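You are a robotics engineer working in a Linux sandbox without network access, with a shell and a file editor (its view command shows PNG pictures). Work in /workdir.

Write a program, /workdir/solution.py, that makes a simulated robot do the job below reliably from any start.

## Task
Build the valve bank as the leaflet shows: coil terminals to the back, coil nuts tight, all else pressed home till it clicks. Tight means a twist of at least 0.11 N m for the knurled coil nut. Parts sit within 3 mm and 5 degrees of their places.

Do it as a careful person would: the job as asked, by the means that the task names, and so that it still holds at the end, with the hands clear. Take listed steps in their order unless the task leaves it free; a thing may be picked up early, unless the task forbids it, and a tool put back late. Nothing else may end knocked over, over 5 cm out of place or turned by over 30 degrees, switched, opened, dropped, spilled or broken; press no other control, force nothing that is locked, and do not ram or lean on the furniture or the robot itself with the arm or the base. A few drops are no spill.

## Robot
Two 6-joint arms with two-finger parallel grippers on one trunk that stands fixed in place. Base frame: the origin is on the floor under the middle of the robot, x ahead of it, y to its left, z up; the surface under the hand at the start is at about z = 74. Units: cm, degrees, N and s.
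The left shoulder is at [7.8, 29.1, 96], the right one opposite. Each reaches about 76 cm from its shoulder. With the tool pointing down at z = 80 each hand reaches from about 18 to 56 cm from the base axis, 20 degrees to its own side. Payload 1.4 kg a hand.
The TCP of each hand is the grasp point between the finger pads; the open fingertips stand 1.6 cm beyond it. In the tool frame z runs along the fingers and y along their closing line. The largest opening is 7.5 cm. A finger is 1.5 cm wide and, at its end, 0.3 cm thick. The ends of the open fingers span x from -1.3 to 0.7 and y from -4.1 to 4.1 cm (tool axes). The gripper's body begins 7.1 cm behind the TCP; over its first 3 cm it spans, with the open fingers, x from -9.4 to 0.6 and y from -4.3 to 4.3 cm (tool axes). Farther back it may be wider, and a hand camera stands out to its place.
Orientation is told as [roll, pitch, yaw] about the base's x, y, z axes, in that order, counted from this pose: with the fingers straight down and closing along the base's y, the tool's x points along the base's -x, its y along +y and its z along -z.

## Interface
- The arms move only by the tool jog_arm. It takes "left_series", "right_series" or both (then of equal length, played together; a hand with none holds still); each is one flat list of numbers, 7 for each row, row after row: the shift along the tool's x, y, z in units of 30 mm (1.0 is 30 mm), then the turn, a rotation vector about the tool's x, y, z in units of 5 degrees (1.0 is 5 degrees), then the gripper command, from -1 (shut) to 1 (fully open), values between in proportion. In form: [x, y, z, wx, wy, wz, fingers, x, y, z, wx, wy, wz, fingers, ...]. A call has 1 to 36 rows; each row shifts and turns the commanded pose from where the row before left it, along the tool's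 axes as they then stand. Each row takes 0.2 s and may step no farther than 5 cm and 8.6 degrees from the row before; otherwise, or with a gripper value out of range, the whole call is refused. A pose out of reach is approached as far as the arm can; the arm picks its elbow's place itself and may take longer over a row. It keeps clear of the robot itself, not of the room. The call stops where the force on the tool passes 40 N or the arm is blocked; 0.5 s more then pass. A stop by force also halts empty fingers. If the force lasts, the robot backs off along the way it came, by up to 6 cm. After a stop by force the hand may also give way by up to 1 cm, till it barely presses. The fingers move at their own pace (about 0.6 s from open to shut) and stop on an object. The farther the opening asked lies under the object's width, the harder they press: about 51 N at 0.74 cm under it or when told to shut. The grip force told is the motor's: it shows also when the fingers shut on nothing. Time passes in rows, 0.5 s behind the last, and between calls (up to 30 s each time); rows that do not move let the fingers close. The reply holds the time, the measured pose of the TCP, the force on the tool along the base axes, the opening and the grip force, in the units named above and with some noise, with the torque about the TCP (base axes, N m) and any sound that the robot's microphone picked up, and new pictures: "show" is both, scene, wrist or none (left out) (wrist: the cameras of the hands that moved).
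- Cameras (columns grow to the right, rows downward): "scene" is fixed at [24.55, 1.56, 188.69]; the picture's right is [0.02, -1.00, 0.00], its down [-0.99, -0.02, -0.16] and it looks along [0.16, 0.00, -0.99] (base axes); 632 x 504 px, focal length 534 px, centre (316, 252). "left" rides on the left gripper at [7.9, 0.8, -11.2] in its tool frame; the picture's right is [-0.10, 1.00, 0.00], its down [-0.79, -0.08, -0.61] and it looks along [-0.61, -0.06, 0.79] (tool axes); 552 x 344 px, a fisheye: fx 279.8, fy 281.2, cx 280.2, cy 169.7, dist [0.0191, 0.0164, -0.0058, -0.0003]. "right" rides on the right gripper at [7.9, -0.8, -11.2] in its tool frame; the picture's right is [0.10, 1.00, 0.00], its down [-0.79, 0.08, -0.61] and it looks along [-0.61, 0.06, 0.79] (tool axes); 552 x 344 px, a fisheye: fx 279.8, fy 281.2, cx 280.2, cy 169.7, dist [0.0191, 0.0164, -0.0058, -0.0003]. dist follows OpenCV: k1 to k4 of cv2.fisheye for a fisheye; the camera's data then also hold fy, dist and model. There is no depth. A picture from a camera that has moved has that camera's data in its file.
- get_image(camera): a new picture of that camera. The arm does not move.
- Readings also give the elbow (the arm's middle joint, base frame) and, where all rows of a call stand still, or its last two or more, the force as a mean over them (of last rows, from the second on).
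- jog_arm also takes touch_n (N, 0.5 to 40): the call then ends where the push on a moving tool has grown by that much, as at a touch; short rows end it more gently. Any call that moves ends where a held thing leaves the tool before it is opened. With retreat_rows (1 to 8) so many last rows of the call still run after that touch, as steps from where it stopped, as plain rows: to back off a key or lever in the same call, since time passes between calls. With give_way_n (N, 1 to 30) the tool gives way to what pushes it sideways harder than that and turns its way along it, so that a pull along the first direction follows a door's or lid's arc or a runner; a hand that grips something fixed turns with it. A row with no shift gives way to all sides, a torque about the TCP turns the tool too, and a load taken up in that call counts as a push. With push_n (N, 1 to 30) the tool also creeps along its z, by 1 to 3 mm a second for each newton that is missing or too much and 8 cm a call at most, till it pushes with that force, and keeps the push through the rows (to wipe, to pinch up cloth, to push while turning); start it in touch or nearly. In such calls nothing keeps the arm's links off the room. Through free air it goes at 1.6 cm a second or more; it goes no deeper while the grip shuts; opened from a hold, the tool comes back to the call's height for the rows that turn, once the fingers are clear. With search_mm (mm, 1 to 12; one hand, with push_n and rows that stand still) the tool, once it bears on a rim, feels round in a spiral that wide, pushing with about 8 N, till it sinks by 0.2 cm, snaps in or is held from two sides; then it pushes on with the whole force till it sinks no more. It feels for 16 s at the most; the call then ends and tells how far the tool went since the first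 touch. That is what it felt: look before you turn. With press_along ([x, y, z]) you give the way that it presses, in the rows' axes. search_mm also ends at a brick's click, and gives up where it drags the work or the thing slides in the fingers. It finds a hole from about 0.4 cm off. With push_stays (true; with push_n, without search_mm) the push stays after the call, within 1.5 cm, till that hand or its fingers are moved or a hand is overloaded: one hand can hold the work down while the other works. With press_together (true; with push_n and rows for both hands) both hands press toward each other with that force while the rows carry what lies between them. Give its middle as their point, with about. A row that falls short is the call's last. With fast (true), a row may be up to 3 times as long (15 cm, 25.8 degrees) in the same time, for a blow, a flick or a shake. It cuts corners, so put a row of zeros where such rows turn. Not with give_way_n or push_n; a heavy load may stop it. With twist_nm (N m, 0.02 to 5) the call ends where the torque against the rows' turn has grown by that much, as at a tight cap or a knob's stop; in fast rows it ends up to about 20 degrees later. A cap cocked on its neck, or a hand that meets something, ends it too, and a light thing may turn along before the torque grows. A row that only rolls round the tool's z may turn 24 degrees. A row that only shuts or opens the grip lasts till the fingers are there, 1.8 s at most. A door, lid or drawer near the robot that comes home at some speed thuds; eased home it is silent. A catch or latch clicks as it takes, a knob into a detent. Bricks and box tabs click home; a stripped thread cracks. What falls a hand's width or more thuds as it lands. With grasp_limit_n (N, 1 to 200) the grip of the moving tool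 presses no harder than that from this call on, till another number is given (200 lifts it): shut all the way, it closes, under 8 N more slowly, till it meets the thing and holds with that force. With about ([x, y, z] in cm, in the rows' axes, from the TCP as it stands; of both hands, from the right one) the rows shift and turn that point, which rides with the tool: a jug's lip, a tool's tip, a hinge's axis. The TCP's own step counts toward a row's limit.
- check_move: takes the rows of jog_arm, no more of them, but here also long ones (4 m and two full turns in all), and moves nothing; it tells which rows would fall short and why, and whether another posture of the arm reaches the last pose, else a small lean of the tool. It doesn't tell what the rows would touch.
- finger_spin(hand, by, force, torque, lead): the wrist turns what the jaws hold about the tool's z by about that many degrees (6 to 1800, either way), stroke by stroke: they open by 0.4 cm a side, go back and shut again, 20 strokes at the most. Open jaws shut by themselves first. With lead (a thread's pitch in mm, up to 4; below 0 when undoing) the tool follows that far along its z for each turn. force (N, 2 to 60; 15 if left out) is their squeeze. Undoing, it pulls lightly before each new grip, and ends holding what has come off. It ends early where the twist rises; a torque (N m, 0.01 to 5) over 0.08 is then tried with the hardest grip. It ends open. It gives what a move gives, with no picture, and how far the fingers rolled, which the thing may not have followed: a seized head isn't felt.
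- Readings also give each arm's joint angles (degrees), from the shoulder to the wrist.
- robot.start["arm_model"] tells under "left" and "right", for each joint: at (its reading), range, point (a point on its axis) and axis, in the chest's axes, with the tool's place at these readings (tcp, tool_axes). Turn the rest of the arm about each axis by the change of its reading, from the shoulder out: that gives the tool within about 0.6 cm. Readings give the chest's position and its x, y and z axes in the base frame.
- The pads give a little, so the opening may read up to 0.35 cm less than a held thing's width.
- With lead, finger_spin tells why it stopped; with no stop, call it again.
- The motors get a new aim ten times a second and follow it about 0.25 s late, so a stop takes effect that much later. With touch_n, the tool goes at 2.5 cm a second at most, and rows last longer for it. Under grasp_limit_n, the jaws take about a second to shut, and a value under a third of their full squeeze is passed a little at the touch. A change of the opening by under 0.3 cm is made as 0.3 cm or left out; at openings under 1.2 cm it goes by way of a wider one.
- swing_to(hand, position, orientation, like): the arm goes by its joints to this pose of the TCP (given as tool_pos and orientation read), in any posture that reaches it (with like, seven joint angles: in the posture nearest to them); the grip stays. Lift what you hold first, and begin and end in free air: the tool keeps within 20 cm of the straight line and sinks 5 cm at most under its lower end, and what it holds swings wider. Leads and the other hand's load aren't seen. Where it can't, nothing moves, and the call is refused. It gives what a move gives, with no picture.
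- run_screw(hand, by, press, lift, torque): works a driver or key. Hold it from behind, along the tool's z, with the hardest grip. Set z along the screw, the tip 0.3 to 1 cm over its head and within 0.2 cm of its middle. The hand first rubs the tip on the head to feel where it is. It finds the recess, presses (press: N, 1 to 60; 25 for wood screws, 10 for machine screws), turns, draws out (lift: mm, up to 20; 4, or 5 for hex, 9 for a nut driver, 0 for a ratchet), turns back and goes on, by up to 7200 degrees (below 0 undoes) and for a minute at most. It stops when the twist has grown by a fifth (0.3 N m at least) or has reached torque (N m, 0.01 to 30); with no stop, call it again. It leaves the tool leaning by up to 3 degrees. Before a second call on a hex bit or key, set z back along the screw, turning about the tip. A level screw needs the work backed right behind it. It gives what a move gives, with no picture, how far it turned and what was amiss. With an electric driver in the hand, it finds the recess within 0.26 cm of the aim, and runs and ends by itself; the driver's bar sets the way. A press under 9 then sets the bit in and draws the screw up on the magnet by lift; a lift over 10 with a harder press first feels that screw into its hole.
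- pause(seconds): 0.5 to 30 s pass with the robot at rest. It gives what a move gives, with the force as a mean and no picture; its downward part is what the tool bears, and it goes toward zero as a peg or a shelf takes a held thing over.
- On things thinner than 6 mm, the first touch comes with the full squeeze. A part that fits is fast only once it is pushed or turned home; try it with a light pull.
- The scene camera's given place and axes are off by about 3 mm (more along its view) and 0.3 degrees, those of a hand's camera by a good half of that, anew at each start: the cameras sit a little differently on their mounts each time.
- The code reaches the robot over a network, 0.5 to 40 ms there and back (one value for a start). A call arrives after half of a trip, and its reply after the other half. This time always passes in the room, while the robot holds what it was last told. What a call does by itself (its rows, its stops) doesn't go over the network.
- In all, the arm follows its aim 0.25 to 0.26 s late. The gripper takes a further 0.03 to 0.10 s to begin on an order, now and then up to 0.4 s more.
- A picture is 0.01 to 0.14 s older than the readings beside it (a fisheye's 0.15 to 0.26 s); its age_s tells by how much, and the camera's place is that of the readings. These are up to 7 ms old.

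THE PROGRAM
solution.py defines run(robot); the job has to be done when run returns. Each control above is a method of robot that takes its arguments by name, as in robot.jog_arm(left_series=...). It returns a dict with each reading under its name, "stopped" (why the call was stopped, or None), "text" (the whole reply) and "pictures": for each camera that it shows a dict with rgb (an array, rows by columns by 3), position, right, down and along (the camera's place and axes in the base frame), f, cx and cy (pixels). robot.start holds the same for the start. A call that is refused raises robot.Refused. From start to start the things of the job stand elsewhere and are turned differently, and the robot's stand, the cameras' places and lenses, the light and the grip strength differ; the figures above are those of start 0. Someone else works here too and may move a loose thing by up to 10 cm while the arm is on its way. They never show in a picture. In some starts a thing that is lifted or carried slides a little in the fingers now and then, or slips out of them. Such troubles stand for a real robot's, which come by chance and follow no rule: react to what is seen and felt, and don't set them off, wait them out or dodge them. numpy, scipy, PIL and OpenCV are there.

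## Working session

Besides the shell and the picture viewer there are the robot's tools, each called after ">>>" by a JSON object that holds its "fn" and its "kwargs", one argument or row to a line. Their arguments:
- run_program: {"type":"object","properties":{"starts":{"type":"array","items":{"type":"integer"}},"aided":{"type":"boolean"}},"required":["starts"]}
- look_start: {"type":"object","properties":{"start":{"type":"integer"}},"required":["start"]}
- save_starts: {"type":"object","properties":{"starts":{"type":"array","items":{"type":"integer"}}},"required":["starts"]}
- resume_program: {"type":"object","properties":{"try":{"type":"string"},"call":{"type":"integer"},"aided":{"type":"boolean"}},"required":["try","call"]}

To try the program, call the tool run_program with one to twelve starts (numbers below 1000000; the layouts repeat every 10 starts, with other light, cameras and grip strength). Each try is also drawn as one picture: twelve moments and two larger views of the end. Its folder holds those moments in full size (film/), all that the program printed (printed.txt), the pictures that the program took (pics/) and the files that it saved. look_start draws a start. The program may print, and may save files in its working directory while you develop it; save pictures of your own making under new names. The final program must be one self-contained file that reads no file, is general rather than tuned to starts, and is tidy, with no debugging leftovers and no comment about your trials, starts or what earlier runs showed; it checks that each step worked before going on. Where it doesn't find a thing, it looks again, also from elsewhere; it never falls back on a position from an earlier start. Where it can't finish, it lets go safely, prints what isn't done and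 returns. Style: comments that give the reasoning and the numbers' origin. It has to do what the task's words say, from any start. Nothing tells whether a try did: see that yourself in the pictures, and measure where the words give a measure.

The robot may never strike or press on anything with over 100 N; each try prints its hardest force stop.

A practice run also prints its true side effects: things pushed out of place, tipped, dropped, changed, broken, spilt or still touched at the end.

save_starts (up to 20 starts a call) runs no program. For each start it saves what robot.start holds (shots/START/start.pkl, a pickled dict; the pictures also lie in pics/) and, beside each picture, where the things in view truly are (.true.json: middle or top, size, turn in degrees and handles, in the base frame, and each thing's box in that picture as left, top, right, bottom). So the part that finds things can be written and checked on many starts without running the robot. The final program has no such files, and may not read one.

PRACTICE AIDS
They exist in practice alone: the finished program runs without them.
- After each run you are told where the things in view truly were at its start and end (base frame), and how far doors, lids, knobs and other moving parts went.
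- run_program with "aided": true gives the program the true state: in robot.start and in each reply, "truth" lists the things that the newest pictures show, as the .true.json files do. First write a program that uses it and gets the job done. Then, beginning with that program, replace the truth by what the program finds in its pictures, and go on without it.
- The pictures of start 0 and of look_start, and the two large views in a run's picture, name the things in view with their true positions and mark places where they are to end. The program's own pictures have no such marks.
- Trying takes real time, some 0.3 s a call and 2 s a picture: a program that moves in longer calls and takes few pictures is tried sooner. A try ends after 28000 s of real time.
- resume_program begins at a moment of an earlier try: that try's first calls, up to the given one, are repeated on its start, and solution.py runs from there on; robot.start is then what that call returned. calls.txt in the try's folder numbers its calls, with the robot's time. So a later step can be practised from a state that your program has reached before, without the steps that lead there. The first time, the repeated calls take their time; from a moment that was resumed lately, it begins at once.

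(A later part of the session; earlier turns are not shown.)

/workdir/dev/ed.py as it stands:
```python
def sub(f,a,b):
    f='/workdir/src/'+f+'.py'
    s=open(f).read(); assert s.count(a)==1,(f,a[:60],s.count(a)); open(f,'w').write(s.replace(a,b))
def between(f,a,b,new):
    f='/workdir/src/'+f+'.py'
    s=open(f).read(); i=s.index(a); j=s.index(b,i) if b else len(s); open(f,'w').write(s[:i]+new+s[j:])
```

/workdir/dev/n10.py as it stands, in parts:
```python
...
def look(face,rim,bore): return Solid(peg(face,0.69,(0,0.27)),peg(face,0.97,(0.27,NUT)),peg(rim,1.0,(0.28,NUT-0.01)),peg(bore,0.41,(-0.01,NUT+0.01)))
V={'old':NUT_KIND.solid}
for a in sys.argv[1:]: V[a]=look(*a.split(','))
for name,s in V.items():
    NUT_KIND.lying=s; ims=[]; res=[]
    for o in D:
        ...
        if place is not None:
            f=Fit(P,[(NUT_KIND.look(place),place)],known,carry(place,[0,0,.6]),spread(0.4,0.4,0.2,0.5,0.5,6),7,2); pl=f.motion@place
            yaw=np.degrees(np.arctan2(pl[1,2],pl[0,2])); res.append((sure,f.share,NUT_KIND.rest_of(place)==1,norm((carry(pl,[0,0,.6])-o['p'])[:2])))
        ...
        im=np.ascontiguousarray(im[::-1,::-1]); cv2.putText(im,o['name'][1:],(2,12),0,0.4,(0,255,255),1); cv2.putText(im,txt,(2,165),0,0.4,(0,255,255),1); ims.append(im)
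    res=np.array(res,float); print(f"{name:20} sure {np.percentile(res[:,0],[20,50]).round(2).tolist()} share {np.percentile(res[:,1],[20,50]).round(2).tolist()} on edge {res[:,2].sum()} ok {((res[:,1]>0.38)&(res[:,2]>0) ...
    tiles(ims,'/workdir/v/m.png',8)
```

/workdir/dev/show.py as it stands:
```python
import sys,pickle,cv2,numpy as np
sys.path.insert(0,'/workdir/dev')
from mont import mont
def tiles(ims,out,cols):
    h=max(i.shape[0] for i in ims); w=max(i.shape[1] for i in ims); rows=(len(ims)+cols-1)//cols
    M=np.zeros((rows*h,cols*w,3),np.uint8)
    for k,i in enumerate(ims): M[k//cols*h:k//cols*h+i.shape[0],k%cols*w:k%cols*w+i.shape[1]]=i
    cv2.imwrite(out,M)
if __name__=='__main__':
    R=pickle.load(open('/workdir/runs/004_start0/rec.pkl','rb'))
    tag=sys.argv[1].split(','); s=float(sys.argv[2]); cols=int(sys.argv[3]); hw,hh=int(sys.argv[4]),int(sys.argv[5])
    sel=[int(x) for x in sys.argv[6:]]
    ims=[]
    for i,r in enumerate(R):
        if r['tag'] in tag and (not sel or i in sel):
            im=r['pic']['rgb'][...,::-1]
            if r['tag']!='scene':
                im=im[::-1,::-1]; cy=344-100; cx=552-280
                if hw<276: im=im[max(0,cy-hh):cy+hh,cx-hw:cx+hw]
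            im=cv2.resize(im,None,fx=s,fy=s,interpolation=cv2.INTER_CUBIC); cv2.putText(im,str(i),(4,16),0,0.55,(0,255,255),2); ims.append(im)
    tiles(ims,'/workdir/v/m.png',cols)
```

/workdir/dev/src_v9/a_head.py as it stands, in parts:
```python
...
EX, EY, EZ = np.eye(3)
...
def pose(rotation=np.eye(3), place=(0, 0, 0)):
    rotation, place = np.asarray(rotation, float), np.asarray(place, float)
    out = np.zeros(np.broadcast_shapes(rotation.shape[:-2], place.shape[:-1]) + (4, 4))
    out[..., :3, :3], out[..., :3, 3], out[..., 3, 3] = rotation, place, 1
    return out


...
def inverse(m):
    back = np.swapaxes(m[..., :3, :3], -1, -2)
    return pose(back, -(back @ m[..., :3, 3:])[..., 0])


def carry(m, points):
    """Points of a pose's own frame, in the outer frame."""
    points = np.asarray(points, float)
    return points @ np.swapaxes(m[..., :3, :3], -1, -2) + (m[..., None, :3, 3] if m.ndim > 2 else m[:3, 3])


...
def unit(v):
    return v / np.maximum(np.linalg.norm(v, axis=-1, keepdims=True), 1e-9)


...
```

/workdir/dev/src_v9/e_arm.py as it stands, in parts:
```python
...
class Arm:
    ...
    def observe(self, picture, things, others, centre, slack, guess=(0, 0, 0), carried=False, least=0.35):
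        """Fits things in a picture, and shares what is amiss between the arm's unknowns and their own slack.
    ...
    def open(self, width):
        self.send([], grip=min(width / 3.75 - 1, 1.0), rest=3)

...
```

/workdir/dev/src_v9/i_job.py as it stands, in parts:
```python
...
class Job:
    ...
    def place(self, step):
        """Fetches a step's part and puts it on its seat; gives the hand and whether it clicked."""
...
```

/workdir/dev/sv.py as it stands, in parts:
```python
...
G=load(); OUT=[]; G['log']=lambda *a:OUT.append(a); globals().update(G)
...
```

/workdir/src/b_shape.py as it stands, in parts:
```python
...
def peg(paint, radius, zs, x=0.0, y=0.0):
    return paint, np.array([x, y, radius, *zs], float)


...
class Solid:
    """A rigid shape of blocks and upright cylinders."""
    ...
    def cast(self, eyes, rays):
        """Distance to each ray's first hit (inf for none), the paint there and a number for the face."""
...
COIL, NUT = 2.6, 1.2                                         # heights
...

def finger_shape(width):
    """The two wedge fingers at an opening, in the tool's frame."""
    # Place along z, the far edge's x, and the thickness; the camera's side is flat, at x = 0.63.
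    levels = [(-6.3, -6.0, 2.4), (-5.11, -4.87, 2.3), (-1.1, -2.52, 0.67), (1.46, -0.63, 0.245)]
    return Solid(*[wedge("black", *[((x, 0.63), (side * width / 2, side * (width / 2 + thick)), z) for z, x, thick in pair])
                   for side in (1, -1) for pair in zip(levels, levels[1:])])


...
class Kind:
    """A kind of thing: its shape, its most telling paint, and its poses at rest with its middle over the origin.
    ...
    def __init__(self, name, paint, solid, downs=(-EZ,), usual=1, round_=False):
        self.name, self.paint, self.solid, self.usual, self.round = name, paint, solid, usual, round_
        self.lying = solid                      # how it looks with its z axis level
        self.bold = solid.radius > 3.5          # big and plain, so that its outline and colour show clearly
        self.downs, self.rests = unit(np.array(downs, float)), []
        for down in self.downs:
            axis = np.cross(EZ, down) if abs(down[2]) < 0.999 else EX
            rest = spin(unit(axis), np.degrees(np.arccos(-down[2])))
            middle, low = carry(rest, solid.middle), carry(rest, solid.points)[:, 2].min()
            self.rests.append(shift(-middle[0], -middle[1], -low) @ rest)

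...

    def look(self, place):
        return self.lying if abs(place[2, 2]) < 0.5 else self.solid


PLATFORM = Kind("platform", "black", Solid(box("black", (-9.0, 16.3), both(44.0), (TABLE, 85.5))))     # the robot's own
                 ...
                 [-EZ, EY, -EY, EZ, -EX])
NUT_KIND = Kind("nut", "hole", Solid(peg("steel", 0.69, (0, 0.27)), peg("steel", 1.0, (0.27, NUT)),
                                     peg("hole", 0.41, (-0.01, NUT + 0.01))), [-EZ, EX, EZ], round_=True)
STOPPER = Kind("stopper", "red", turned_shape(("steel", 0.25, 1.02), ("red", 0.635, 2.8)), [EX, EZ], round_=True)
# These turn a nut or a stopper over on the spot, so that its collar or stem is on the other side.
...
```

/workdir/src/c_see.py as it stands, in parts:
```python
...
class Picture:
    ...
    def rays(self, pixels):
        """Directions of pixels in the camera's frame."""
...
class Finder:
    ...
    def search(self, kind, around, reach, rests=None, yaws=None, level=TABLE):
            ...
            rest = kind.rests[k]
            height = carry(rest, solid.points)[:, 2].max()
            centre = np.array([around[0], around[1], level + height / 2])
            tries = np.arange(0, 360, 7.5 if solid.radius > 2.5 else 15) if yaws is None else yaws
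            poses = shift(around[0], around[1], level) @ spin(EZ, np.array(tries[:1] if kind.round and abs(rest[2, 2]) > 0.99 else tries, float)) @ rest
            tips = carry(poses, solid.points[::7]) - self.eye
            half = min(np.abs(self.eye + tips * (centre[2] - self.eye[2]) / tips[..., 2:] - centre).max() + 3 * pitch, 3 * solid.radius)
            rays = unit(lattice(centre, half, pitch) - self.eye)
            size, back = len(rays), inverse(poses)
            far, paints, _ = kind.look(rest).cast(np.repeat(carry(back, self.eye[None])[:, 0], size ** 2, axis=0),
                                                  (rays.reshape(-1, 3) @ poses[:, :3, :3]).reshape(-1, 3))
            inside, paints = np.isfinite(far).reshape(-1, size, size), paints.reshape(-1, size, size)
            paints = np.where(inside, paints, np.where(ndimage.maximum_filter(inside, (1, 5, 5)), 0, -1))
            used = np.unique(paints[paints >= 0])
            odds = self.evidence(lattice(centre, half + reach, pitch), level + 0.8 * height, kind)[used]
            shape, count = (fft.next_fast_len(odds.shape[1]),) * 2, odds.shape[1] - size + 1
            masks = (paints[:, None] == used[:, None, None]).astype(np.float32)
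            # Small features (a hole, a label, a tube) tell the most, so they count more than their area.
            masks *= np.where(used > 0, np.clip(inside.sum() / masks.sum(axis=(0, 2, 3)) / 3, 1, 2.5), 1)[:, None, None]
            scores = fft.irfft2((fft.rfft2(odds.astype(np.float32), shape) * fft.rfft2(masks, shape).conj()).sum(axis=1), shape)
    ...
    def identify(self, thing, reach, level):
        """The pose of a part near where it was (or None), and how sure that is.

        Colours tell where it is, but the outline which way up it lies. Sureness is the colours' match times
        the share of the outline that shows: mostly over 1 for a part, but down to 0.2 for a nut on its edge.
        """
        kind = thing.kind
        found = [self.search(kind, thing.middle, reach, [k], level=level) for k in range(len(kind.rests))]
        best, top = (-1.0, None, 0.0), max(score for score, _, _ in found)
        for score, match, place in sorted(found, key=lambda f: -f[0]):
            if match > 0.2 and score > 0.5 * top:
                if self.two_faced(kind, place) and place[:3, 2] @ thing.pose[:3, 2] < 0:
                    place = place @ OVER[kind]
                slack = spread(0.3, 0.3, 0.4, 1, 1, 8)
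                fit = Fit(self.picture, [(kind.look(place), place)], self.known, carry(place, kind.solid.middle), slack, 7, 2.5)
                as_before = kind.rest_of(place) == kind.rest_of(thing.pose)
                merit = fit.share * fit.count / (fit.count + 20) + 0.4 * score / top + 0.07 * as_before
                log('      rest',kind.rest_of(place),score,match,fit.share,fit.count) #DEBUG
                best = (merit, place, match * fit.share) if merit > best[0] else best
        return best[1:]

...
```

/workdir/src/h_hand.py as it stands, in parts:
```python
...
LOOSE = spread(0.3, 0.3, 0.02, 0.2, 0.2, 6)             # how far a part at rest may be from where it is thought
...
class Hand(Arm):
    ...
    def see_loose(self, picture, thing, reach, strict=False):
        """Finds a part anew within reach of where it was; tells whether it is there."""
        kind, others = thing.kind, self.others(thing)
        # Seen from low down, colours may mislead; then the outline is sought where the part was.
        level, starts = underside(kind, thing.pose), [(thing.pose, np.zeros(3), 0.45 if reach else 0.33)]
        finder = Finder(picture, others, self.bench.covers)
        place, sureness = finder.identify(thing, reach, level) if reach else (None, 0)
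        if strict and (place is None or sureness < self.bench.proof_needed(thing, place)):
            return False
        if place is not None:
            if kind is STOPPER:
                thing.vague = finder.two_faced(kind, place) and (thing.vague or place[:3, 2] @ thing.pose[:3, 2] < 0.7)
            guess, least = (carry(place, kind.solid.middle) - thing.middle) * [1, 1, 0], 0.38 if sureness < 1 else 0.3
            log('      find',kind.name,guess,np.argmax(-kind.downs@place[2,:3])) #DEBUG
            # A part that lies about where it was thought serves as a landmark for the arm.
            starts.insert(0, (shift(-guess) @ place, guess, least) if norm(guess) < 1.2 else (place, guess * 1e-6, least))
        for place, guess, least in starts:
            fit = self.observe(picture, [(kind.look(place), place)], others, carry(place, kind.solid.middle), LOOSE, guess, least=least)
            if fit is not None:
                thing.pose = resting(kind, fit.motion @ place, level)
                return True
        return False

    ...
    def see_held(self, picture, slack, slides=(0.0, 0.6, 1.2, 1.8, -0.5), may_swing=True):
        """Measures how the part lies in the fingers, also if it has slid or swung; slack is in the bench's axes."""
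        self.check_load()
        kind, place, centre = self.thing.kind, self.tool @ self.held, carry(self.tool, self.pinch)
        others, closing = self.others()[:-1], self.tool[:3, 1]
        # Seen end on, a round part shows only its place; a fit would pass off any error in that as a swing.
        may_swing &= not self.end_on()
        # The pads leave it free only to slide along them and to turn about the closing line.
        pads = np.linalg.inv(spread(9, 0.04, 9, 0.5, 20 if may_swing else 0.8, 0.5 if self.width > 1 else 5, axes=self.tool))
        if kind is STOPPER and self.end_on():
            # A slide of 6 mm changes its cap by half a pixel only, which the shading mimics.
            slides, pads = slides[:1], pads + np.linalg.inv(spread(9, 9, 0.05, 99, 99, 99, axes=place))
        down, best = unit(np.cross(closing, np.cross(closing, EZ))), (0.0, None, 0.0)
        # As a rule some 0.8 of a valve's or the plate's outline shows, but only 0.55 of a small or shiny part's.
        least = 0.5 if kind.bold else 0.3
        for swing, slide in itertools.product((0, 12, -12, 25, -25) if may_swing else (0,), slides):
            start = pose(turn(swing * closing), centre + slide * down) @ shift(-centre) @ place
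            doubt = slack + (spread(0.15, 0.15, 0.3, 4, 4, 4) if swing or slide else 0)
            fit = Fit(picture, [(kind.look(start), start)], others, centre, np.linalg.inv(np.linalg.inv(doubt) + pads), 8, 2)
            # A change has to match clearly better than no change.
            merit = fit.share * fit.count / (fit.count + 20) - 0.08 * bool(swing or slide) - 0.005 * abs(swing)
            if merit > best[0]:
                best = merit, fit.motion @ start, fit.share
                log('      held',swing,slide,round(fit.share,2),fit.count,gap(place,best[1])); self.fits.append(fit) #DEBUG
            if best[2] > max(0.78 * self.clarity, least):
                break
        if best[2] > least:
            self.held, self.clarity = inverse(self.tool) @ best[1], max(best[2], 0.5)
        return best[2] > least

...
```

View /workdir/v/m.png

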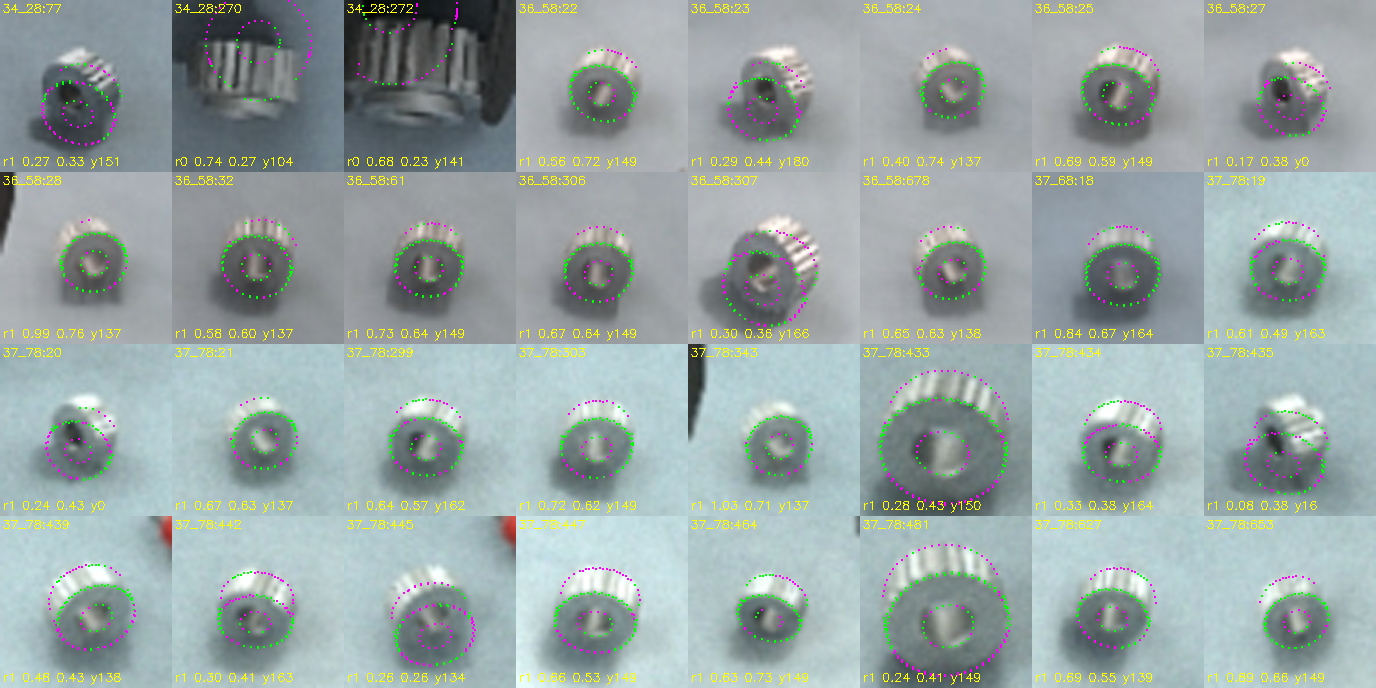

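```bash
cd /workdir; PYTHONPATH=dev python3 - <<'E'
from ed import *
sub('b_shape','''        self.lying = solid                      # how it looks with its z axis level
''','')
sub('b_shape','''
    def look(self, place):
        return self.lying if abs(place[2, 2]) < 0.5 else self.solid
''','''
    def look(self, place, eye):
        """The shape as it shows from an eye. On its edge a nut's face mirrors the bench, and seen face on its bore is lit."""
        if self is not NUT_KIND or abs(place[2, 2]) > 0.5:
            return self.solid
        return NUT_ON_EDGE[int(abs(place[:2, 2] @ unit((eye - place[:3, 3])[:2])) > FACE_ON)]
''')
sub('b_shape','''def finger_shape(width):''','''def nut_shape(face, rim, bore):
    core = [peg(face, 0.97, (0.26, NUT + 0.005))] * (face != rim)
    return Solid(peg(face, 0.69, (0, 0.27)), peg(rim, 1.0, (0.27, NUT)), peg(bore, 0.41, (-0.01, NUT + 0.01)), *core)


def finger_shape(width):''')
sub('b_shape','''NUT_KIND = Kind("nut", "hole", Solid(peg("steel", 0.69, (0, 0.27)), peg("steel", 1.0, (0.27, NUT)),
                                     peg("hole", 0.41, (-0.01, NUT + 0.01))), [-EZ, EX, EZ], round_=True)
''','''NUT_KIND = Kind("nut", "hole", nut_shape("steel", "steel", "hole"), [-EZ, EX, EZ], round_=True)
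NUT_ON_EDGE = nut_shape("dull", "steel", "hole"), nut_shape("dull", "white", "steel")
FACE_ON = 0.9
''')
sub('c_see','''            size, back = len(rays), inverse(poses)
            far, paints, _ = kind.look(rest).cast(np.repeat(carry(back, self.eye[None])[:, 0], size ** 2, axis=0),
                                                  (rays.reshape(-1, 3) @ poses[:, :3, :3]).reshape(-1, 3))
''','''            size = len(rays)
            far, paints, _ = map(np.array, zip(*[kind.look(p, self.eye).cast(carry(inverse(p), self.eye), rays.reshape(-1, 3) @ p[:3, :3])
                                                 for p in poses]))
''')
sub('c_see','kind.look(place), place','kind.look(place, self.eye), place')
sub('h_hand','''fit = self.observe(picture, [(kind.look(place), place)], others, carry(place, kind.solid.middle), LOOSE, guess, least=least)''','''fit = self.observe(picture, [(kind.look(place, finder.eye), place)], others, carry(place, kind.solid.middle), LOOSE, guess, least=least)''')
sub('h_hand','kind.look(start), start','kind.look(start, picture.pose[:3, 3]), start')
E
cd dev; python3 - <<'E'
s=open('n10.py').read()
s=s.replace('''V={'old':NUT_KIND.solid}
for a in sys.argv[1:]: V[a]=look(*a.split(','))''','''V={a:a.split(',') for a in sys.argv[1:]}''').replace("NUT_KIND.lying=s;","G['NUT_ON_EDGE']=(nut_shape(*s[:3]),nut_shape(*s[3:6])); G['FACE_ON']=float(s[6]);").replace("NUT_KIND.look(place)","NUT_KIND.look(place,F.eye)").replace('{name:20}','{name:45}')
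open('n10.py','w').write(s)
E
python3 n10.py steel,steel,hole,dull,white,steel,0.9 dull,white,hole,dull,white,steel,0.9 dull,white,hole,dull,white,steel,0.8  dull,steel,hole,dull,white,steel,0.8 dull,steel,hole,dull,white,steel,0.9
```

```text
steel,steel,hole,dull,white,steel,0.9         sure [0.22, 0.53] share [0.32, 0.44] on edge 29.0 ok 20 dist 0.26
dull,white,hole,dull,white,steel,0.9          sure [0.38, 0.73] share [0.4, 0.54] on edge 30.0 ok 27 dist 0.19
dull,white,hole,dull,white,steel,0.8          sure [0.38, 0.73] share [0.4, 0.54] on edge 30.0 ok 27 dist 0.19
dull,steel,hole,dull,white,steel,0.8          sure [0.26, 0.32] share [0.26, 0.34] on edge 26.0 ok 9 dist 0.58
dull,steel,hole,dull,white,steel,0.9          sure [0.27, 0.36] share [0.28, 0.33] on edge 26.0 ok 8 dist 0.55
```

View /workdir/v/m.png

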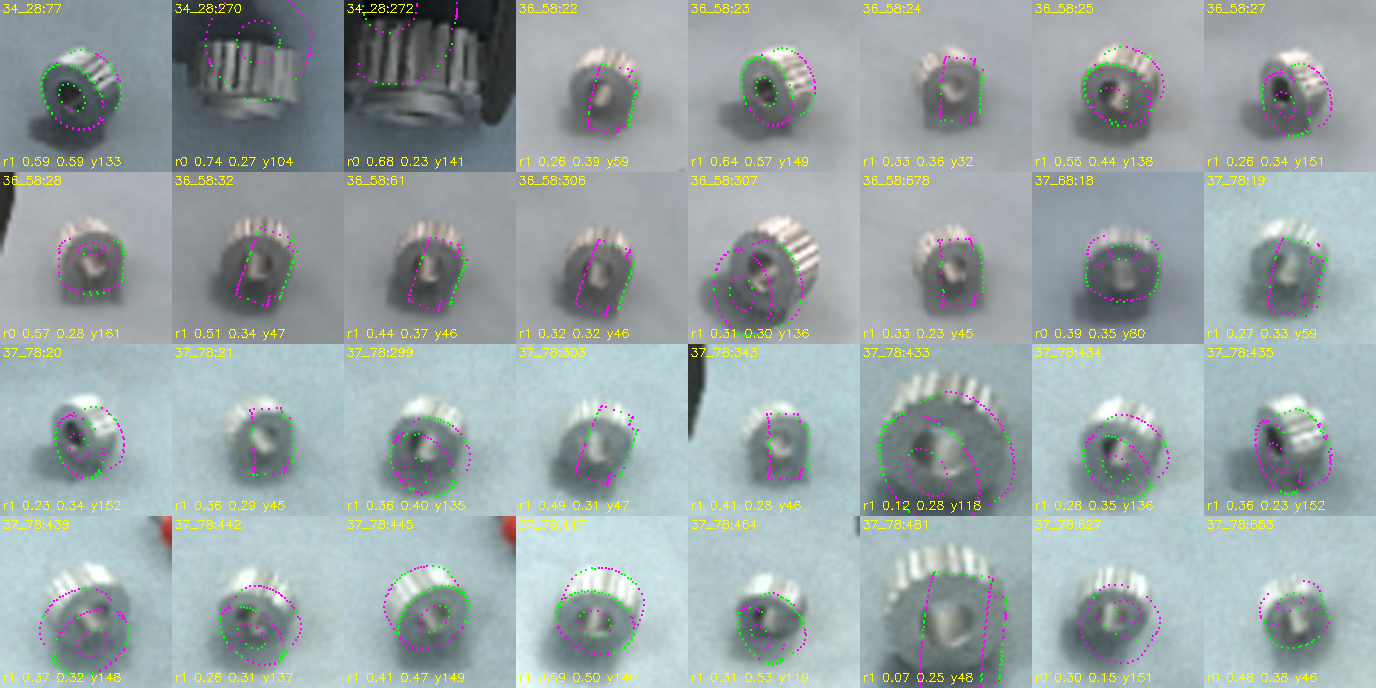

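```bash
cd /workdir; wc -l src/*.py; diff -r dev/src_v9 src | head -250
```

```text
    79 src/a_head.py
   210 src/b_shape.py
   293 src/c_see.py
   394 src/e_arm.py
   157 src/f_room.py
   253 src/g_plan.py
   621 src/h_hand.py
   428 src/i_job.py
  2435 total
diff -r dev/src_v9/b_shape.py src/b_shape.py
9c9
<           "red": (160, 55, 52, 0.28), "paper": (172, 171, 168, 0.15)}
---
>           "red": (160, 55, 52, 0.28), "dull": (104, 116, 122, 0.2), "paper": (172, 171, 168, 0.15)}
139a140,144
> def nut_shape(face, rim, bore):
>     core = [peg(face, 0.97, (0.26, NUT + 0.005))] * (face != rim)
>     return Solid(peg(face, 0.69, (0, 0.27)), peg(rim, 1.0, (0.27, NUT)), peg(bore, 0.41, (-0.01, NUT + 0.01)), *core)
> 
> 
170a176,181
>     def look(self, place, eye):
>         """The shape as it shows from an eye. On its edge a nut's face mirrors the bench, and seen face on its bore is lit."""
>         if self is not NUT_KIND or abs(place[2, 2]) > 0.5:
>             return self.solid
>         return NUT_ON_EDGE[int(abs(place[:2, 2] @ unit((eye - place[:3, 3])[:2])) > FACE_ON)]
> 
185,186c196,198
< NUT_KIND = Kind("nut", "hole", Solid(peg("steel", 0.7, (0, 0.25)), peg("steel", 1.0, (0.25, NUT)),
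<                                      peg("hole", 0.41, (-0.01, NUT + 0.01))), [-EZ, EX, EZ], round_=True)
---
> NUT_KIND = Kind("nut", "hole", nut_shape("steel", "steel", "hole"), [-EZ, EX, EZ], round_=True)
> NUT_ON_EDGE = nut_shape("dull", "steel", "hole"), nut_shape("dull", "white", "steel")
> FACE_ON = 0.9
diff -r dev/src_v9/c_see.py src/c_see.py
237,239c237,239
<             size, back = len(rays), inverse(poses)
<             far, paints, _ = solid.cast(np.repeat(carry(back, self.eye[None])[:, 0], size ** 2, axis=0),
<                                         (rays.reshape(-1, 3) @ poses[:, :3, :3]).reshape(-1, 3))
---
>             size = len(rays)
>             far, paints, _ = map(np.array, zip(*[kind.look(p, self.eye).cast(carry(inverse(p), self.eye), rays.reshape(-1, 3) @ p[:3, :3])
>                                                  for p in poses]))
279c279
<                 fit = Fit(self.picture, [(kind.solid, place)], self.known, carry(place, kind.solid.middle), slack, 7, 2.5)
---
>                 fit = Fit(self.picture, [(kind.look(place, self.eye), place)], self.known, carry(place, kind.solid.middle), slack, 7, 2.5)
diff -r dev/src_v9/h_hand.py src/h_hand.py
28a29,34
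> def raked(tools, way, share=1.0):
>     """Tool poses after a share of a drag. On the way they straighten up by some 12 degrees, which lifts the gripper's body."""
>     tips, rise = carry(tools, FINGERTIP[None])[..., 0, :], np.cross(EZ, tools[..., :3, 2]) * min(2.5 * norm(way), 15)
>     return pose(turn(share * rise), tips + share * way) @ shift(-tips) @ tools
> 
> 
194c200
<             fit = self.observe(picture, [(kind.solid, place)], others, carry(place, kind.solid.middle), LOOSE, guess, least=least)
---
>             fit = self.observe(picture, [(kind.look(place, finder.eye), place)], others, carry(place, kind.solid.middle), LOOSE, guess, least=least)
228c234
<             fit = Fit(picture, [(kind.solid, start)], others, centre, np.linalg.inv(np.linalg.inv(doubt) + pads), 8, 2)
---
>             fit = Fit(picture, [(kind.look(start, picture.pose[:3, 3]), start)], others, centre, np.linalg.inv(np.linalg.inv(doubt) + pads), 8, 2)
339c345
<         leans, rolls = np.arange(-57.5, 58, 5), DOWN @ spin(EZ, np.array([180.0, 90, 270]))
---
>         leans, rolls = np.r_[-57.5:45:5, 45:58:2.5], DOWN @ spin(EZ, np.array([180.0, 90, 270]))
353c359
<         # A drag by the top needs the least reach, but the tips often slip, and a small part may tip over.
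---
>         # A drag by the top needs the least reach, but the tips often slip off, and a small part mostly tips over.
358,359c364,365
<         prices = self.prices(space, np.array([shift(share * way) @ tools for share in np.linspace(0, 1, 5)]), 0.0, 0.0).max(axis=0)
<         prices += self.bench.shunned(tools) + np.r_[dearer, np.full(len(atop), 10 if kind is PLATE else 16)]
---
>         prices = self.prices(space, np.array([raked(tools, way, share) for share in np.linspace(0, 1, 5)]), 0.0, 0.0).max(axis=0)
>         prices += self.bench.shunned(tools) + np.r_[dearer, np.full(len(atop), 12 if kind is PLATE else 16 if kind.bold else 26)]
373c379
<         self.follow(self.line(shift(way) @ self.true_pose(self.q)), 0.6, push=force, rest=2)
---
>         self.follow(self.line(raked(self.true_pose(self.q), way)), 0.6, push=force, rest=2)
```

```bash
cd /workdir; cat src/a_head.py src/b_shape.py
```

```text
"""Builds the valve bank of the leaflet with two soft arms and their hand cameras."""
import contextlib
import functools
import itertools

import cv2
import numpy as np
from scipy import fft, ndimage
from scipy.spatial.transform import Rotation

TABLE = 74.0                      # cm, the bench top (task sheet)
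EX, EY, EZ = np.eye(3)


# ---------------------------------------------------------------- poses
# A pose is a 4 x 4 matrix in cm; angles are in degrees. Most helpers take stacks of them.

def turn(vector):
    vector = np.asarray(vector, float)
    flat = Rotation.from_rotvec(np.radians(vector.reshape(-1, 3))).as_matrix()
    return flat.reshape(vector.shape[:-1] + (3, 3))


def turn_of(matrix):
    return np.degrees(Rotation.from_matrix(matrix[..., :3, :3]).as_rotvec())


def pose(rotation=np.eye(3), place=(0, 0, 0)):
    rotation, place = np.asarray(rotation, float), np.asarray(place, float)
    out = np.zeros(np.broadcast_shapes(rotation.shape[:-2], place.shape[:-1]) + (4, 4))
    out[..., :3, :3], out[..., :3, 3], out[..., 3, 3] = rotation, place, 1
    return out


def shift(*xyz):
    return pose(place=xyz[0] if len(xyz) == 1 else xyz)


def spin(axis, angle):
    return pose(turn(np.multiply.outer(angle, axis)))


def inverse(m):
    back = np.swapaxes(m[..., :3, :3], -1, -2)
    return pose(back, -(back @ m[..., :3, 3:])[..., 0])


def carry(m, points):
    """Points of a pose's own frame, in the outer frame."""
    points = np.asarray(points, float)
    return points @ np.swapaxes(m[..., :3, :3], -1, -2) + (m[..., None, :3, 3] if m.ndim > 2 else m[:3, 3])


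def gap(a, b):
    """Shift and turn, in the outer axes, that lead from pose a to pose b."""
    return np.r_[b[:3, 3] - a[:3, 3], turn_of(b[:3, :3] @ a[:3, :3].T)]


def moved(m, step):
    """The pose after such a shift and turn."""
    return pose(turn(step[3:]) @ m[:3, :3], m[:3, 3] + step[:3])


def unit(v):
    return v / np.maximum(np.linalg.norm(v, axis=-1, keepdims=True), 1e-9)


def norm(v):
    return np.linalg.norm(v, axis=-1)


def batches(count, size):
    """Slices that cut a long computation into pieces, which keeps its memory small."""
    return [slice(first, first + size) for first in range(0, count, size)]


class Snag(Exception):
    """A step did not work out; the caller looks again and tries anew."""



# ---------------------------------------------------------------- shapes
# Typical RGB of each material beside the bench's, and how much its log brightness varies with light and gloss.
PAINTS = {"bench": (149, 165, 177, 0.2), "black": (52, 53, 54, 0.42), "hole": (28, 28, 28, 0.65),
          "grey": (92, 93, 94, 0.3), "white": (220, 219, 215, 0.25), "cream": (188, 185, 176, 0.33),
          "steel": (150, 151, 152, 0.48), "brass": (132, 111, 58, 0.42), "blue": (60, 95, 162, 0.28),
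          "green": (68, 148, 93, 0.28), "yellow": (228, 186, 66, 0.24), "orange": (220, 122, 76, 0.26),
          "red": (160, 55, 52, 0.28), "dull": (104, 116, 122, 0.2), "paper": (172, 171, 168, 0.15)}
PAINT = {name: k for k, name in enumerate(PAINTS)}
COLOUR = np.log(np.array([p[:3] for p in PAINTS.values()], np.float32) + 25)
SIDES = [(0, 1, 2), (4, 6, 5), (0, 4, 1), (2, 3, 6), (0, 2, 4), (1, 5, 3)]
RIMS = np.array([(a, a | bit) for a in range(8) for bit in (1, 2, 4) if not a & bit])


def wedge(paint, *levels):
    """A six-sided block between two rectangles, each given as (x range, y range, z)."""
    return paint, np.array([(x, y, z) for xs, ys, z in levels for y in sorted(ys) for x in sorted(xs)], float)


def box(paint, xs, ys, zs):
    return wedge(paint, (xs, ys, zs[0]), (xs, ys, zs[1]))


def peg(paint, radius, zs, x=0.0, y=0.0):
    return paint, np.array([x, y, radius, *zs], float)


def both(half):
    return -half, half


class Solid:
    """A rigid shape of blocks and upright cylinders."""

    def __init__(self, *pieces):
        blocks, pegs = [[p for p in pieces if p[1].ndim == n] for n in (2, 1)]
        self.paints = np.array([PAINT[p[0]] for p in blocks + pegs])
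        self.corners = np.array([p[1] for p in blocks]).reshape(-1, 8, 3)
        self.pegs = np.array([p[1] for p in pegs]).reshape(-1, 5)
        a, b, c = np.moveaxis(self.corners[:, SIDES], 2, 0)
        self.normals = unit(np.cross(c - a, b - a)).reshape(-1, 3)
        self.offsets = (self.normals * a.reshape(-1, 3)).sum(axis=1)
        self.points = np.vstack([self.outline(np.array([99.0, 0, 0]), 0.25)[0], self.corners.reshape(-1, 3)])
        self.middle = (self.points.min(axis=0) + self.points.max(axis=0)) / 2
        self.radius = norm(self.points - self.middle).max() + 0.05

    def cast(self, eyes, rays):
        """Distance to each ray's first hit (inf for none), the paint there and a number for the face."""
        if len(rays) > 2000:
            eyes = np.broadcast_to(eyes, rays.shape)
            return tuple(map(np.concatenate, zip(*[self.cast(eyes[some], rays[some]) for some in batches(len(rays), 2000)])))
        eyes, rays = np.atleast_2d(eyes), np.where(np.abs(rays) < 1e-7, 1e-7, rays)
        rate = (rays @ self.normals.T).reshape(len(rays), -1, 6) + 1e-12
        reach = (self.offsets - eyes @ self.normals.T).reshape(len(eyes), -1, 6) / rate
        entry = np.where(rate < 0, reach, -np.inf)
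        near, face, far = entry.max(axis=2), entry.argmax(axis=2), np.where(rate > 0, reach, np.inf).min(axis=2)
        off, flat = eyes[:, None, :2] - self.pegs[:, :2], (rays[:, :2] ** 2).sum(axis=1)[:, None]
        along = off[..., 0] * rays[:, :1] + off[..., 1] * rays[:, 1:2]
        square = along ** 2 - flat * ((off ** 2).sum(axis=2) - self.pegs[:, 2] ** 2)
        root = np.sqrt(np.maximum(square, 0))
        low, high = [(self.pegs[:, k] - eyes[:, 2:]) / rays[:, 2:] for k in (3, 4)]
        mantle, lid = np.where(square > 0, (-along - root) / flat, np.inf), np.minimum(low, high)
        near, face = np.hstack([near, np.maximum(mantle, lid)]), np.hstack([face, mantle > lid])
        far = np.hstack([far, np.minimum((root - along) / flat, np.maximum(low, high))])
        near[(near > far) | (near < 0)] = np.inf
        piece, ray = near.argmin(axis=1), np.arange(len(rays))
        return near[ray, piece], self.paints[piece], face[ray, piece]

    def outline(self, eye, step):
        """Points and directions along all edges, and along the cylinders' contours as seen from the eye."""
        ends, points, ways = [self.corners[:, RIMS].reshape(-1, 2, 3)], [], []
        for x, y, radius, low, high in self.pegs:
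            angle = np.linspace(0, 2 * np.pi, max(8, int(2 * np.pi * radius / step)), endpoint=False) + 0.1
            ring = np.column_stack([np.cos(angle), np.sin(angle), 0 * angle])
            for z in (low, high) if high - low > 0.05 else (high,):
                points.append(ring * radius + [x, y, z])
                ways.append(np.cross(EZ, ring))
            spread = np.arccos(radius / max(np.hypot(eye[0] - x, eye[1] - y), radius))
            angles = np.arctan2(eye[1] - y, eye[0] - x) + np.array([spread, -spread])
            ends.append([[(x + radius * np.cos(a), y + radius * np.sin(a), z) for z in (low, high)] for a in angles])
        ends = np.vstack(ends)
        span = ends[:, 1] - ends[:, 0]
        counts = np.where(norm(span) < 0.12, 0, np.maximum(norm(span) // step, 1)).astype(int)
        line = np.repeat(np.arange(len(ends)), counts)
        share = (np.arange(len(line)) - (np.cumsum(counts) - counts)[line] + 0.5) / counts[line]
        return np.vstack(points + [ends[line, 0] + span[line] * share[:, None]]), np.vstack(ways + [unit(span[line])])


def trace(things, eye, rays):
    """As Solid.cast, for a list of (solid, pose) and rays from one eye; the bench lies behind it all."""
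    best, paints, faces = np.full(len(rays), np.inf), np.zeros(len(rays), int), np.full(len(rays), -1)
    for solid, place in things:
        to = carry(place, solid.middle) - eye
        close = np.flatnonzero(to @ to - (rays @ to) ** 2 < solid.radius ** 2)
        if len(close):
            far, paint, face = solid.cast(carry(inverse(place), eye), rays[close] @ place[:3, :3])
            wins = far < best[close]
            best[close[wins]], paints[close[wins]], faces[close[wins]] = far[wins], paint[wins], face[wins]
    return best, paints, faces


# All sizes were measured by fitting these shapes to close-up pictures. Each frame is that of the finished
# bank: x to the back, y to the left, z up from the thing's underside.
DECK, PIN = 3.6, 0.8                                         # the manifold's top and its pins
END_PORTS = [(2.41, -14.78), (-2.35, -14.78), (2.04, 14.98), (-2.72, 14.98)]      # right and left, back and front
BODY, TUBE, TIP, FRONT_PORT = 2.8, 2.4, 6.0, -2.7            # a valve's top, its tube's place and tip, its port
COIL, NUT = 2.6, 1.2                                         # heights
COLOURS = ["blue", "green", "yellow", "orange", "black"]     # the stations from the left, as the leaflet shows
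STATIONS = [9.6, 4.8, 0.0, -4.8, -9.6]


def manifold_shape():
    pieces = [box("white", both(4.54), both(12.32), (0.6, DECK)), box("black", both(5.01), both(19.93), (0.1, 0.6))]
    for side in (1, -1):
        pieces.append(box("grey", both(4.73), (side * 12.32, side * 17.54), (0.6, DECK + 0.02)))
        pieces += [peg("steel", 0.5, (0.6, 0.75), x, side * 18.8) for x in both(3.8)]
    for port in END_PORTS:
        pieces += [peg("brass", 0.82, (DECK, DECK + 0.03), *port), peg("hole", 0.5, (DECK, DECK + 0.035), *port)]
    for paint, y in zip(COLOURS, STATIONS):
        pieces += [peg("black", 0.34, (DECK, DECK + 0.01), x - 0.05, y) for x in (-1, 0, 1)]
        pieces += [peg("steel", 0.4, (DECK, DECK + PIN), -2.34, y), peg("steel", 0.25, (DECK, DECK + 0.66), 2.05, y),
                   box(paint, (-4.55, -3.95), (y - 1.4, y + 1.4), (DECK - 2.21, DECK + 0.01))]
    return Solid(*pieces)


def valve_shape(paint):
    ports = [peg(ring, radius, (BODY, BODY + rise), x) for x in (FRONT_PORT, -0.8)
             for ring, radius, rise in (("white", 0.67, 0.01), ("hole", 0.39, 0.02))]
    return Solid(box("black", both(3.8), both(1.1), (0, 0.9)), box(paint, both(3.8), both(1.1), (0.9, BODY)),
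                 box(paint, (0.47, 1.0), both(1.08), (BODY, 3.1)), peg("steel", 0.39, (BODY, 5.3), TUBE),
                 peg("steel", 0.36, (5.3, TIP), TUBE), *ports)


def turned_shape(*steps):
    """A stack of cylinders, each given as paint, radius and the height of its top."""
    return Solid(*[peg(paint, radius, (low, high)) for (paint, radius, high), low in zip(steps, [0] + [s[2] for s in steps])])


def nut_shape(face, rim, bore):
    core = [peg(face, 0.97, (0.26, NUT + 0.005))] * (face != rim)
    return Solid(peg(face, 0.69, (0, 0.27)), peg(rim, 1.0, (0.27, NUT)), peg(bore, 0.41, (-0.01, NUT + 0.01)), *core)


def finger_shape(width):
    """The two wedge fingers at an opening, in the tool's frame."""
    # Place along z, the far edge's x, and the thickness; the camera's side is flat, at x = 0.63.
    levels = [(-6.3, -6.0, 2.4), (-5.11, -4.87, 2.3), (-1.1, -2.52, 0.67), (1.46, -0.63, 0.245)]
    return Solid(*[wedge("black", *[((x, 0.63), (side * width / 2, side * (width / 2 + thick)), z) for z, x, thick in pair])
                   for side in (1, -1) for pair in zip(levels, levels[1:])])


RAIL = Solid(box("black", (-9.4, 1.2), both(5.0), (-12.0, -6.3)))
LIMB = Solid(peg("black", 8.0, both(7.0)))              # a string of these covers an arm in the scene camera's picture


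class Kind:
    """A kind of thing: its shape, its most telling paint, and its poses at rest with its middle over the origin.

    downs are the ways, in its own frame, that may point down; the first few (usual) are the common ones.
    """

    def __init__(self, name, paint, solid, downs=(-EZ,), usual=1, round_=False):
        self.name, self.paint, self.solid, self.usual, self.round = name, paint, solid, usual, round_
        self.bold = solid.radius > 3.5          # big and plain, so that its outline and colour show clearly
        self.downs, self.rests = unit(np.array(downs, float)), []
        for down in self.downs:
            axis = np.cross(EZ, down) if abs(down[2]) < 0.999 else EX
            rest = spin(unit(axis), np.degrees(np.arccos(-down[2])))
            middle, low = carry(rest, solid.middle), carry(rest, solid.points)[:, 2].min()
            self.rests.append(shift(-middle[0], -middle[1], -low) @ rest)

    def rest_of(self, place):
        return int(np.argmax(-self.downs @ place[2, :3]))

    def look(self, place, eye):
        """The shape as it shows from an eye. On its edge a nut's face mirrors the bench, and seen face on its bore is lit."""
        if self is not NUT_KIND or abs(place[2, 2]) > 0.5:
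            return self.solid
        return NUT_ON_EDGE[int(abs(place[:2, 2] @ unit((eye - place[:3, 3])[:2])) > FACE_ON)]


PLATFORM = Kind("platform", "black", Solid(box("black", (-9.0, 16.3), both(44.0), (TABLE, 85.5))))     # the robot's own
MANIFOLD = Kind("manifold", "white", manifold_shape())
RACK = Kind("rack", "white", Solid(box("white", both(4.35), both(7.5), (0, 2.0)),
                                   *[peg("grey", 0.4, (2.0, 2.01), x, y) for x in both(2.68) for y in (-5.25, 0, 5.25)]))
LEAFLET = Kind("leaflet", "paper", Solid(wedge("paper", ((0, 0.4), both(20.8), 0), ((15.0, 15.4), both(20.8), 26.2)),
                                         box("paper", (0, 18.5), both(20.8), (0, 0.2))))
VALVES = [Kind(c + " valve", c, valve_shape(c), [-EZ, EY, -EY, EX, -EX, (-3.2, 0, 5.85)], 3) for c in COLOURS[:4]]
PLATE = Kind("plate", "black", Solid(box("black", both(3.8), both(1.1), (0, 1.78)),
                                     box("white", (-3.45, -2.62), both(0.81), (1.78, 1.79))), [-EZ, EY, -EY, EZ, EX, -EX])
COIL_KIND = Kind("coil", "black", Solid(box("black", both(1.3), both(1.07), (0.03, 2.55)), peg("hole", 0.47, (2.55, 2.56)),
                                        peg("hole", 0.47, (0.02, 0.03)), box("white", (1.3, 2.08), both(0.76), (0.8, 2.54)),
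                                        *[box("brass", (2.08, 2.68), (y - 0.05, y + 0.05), (1.35, 1.87)) for y in both(0.4)]),
                 [-EZ, EY, -EY, EZ, -EX])
NUT_KIND = Kind("nut", "hole", nut_shape("steel", "steel", "hole"), [-EZ, EX, EZ], round_=True)
NUT_ON_EDGE = nut_shape("dull", "steel", "hole"), nut_shape("dull", "white", "steel")
FACE_ON = 0.9
STOPPER = Kind("stopper", "red", turned_shape(("steel", 0.25, 1.02), ("red", 0.635, 2.8)), [EX, EZ], round_=True)
# These turn a nut or a stopper over on the spot, so that its collar or stem is on the other side.
OVER = {NUT_KIND: shift(0, 0, NUT) @ spin(EX, 180), STOPPER: shift(0, 0, 1.02 + 2.8) @ spin(EX, 180)}
SILENCER = Kind("silencer", "cream", turned_shape(("steel", 0.39, 1.4), ("blue", 0.88, 1.9), ("cream", 0.88, 4.96)),
                [EX, EZ], round_=True)
NIPPLE = Kind("nipple", "brass", turned_shape(("steel", 0.39, 1.4), ("brass", 0.87, 3.2), ("brass", 0.52, 3.85),
                                              ("brass", 0.36, 4.28), ("brass", 0.48, 5.02)), [EX], round_=True)
GAUGE = Kind("gauge", "white", turned_shape(("steel", 0.39, 1.25), ("brass", 0.65, 2.25), ("black", 1.95, 4.17), ("white", 1.78, 4.18)),
             [-EZ, (2.25, 0, -1.56), EX, EZ], 2, round_=True)
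PLUGS = [STOPPER, SILENCER, NIPPLE, GAUGE]
# Big parts are sought first and nuts last, since a bit of a part that is not known yet may pass for a smaller one.
PARTS = VALVES + [GAUGE, PLATE, COIL_KIND, SILENCER, NIPPLE, STOPPER, NUT_KIND]
```

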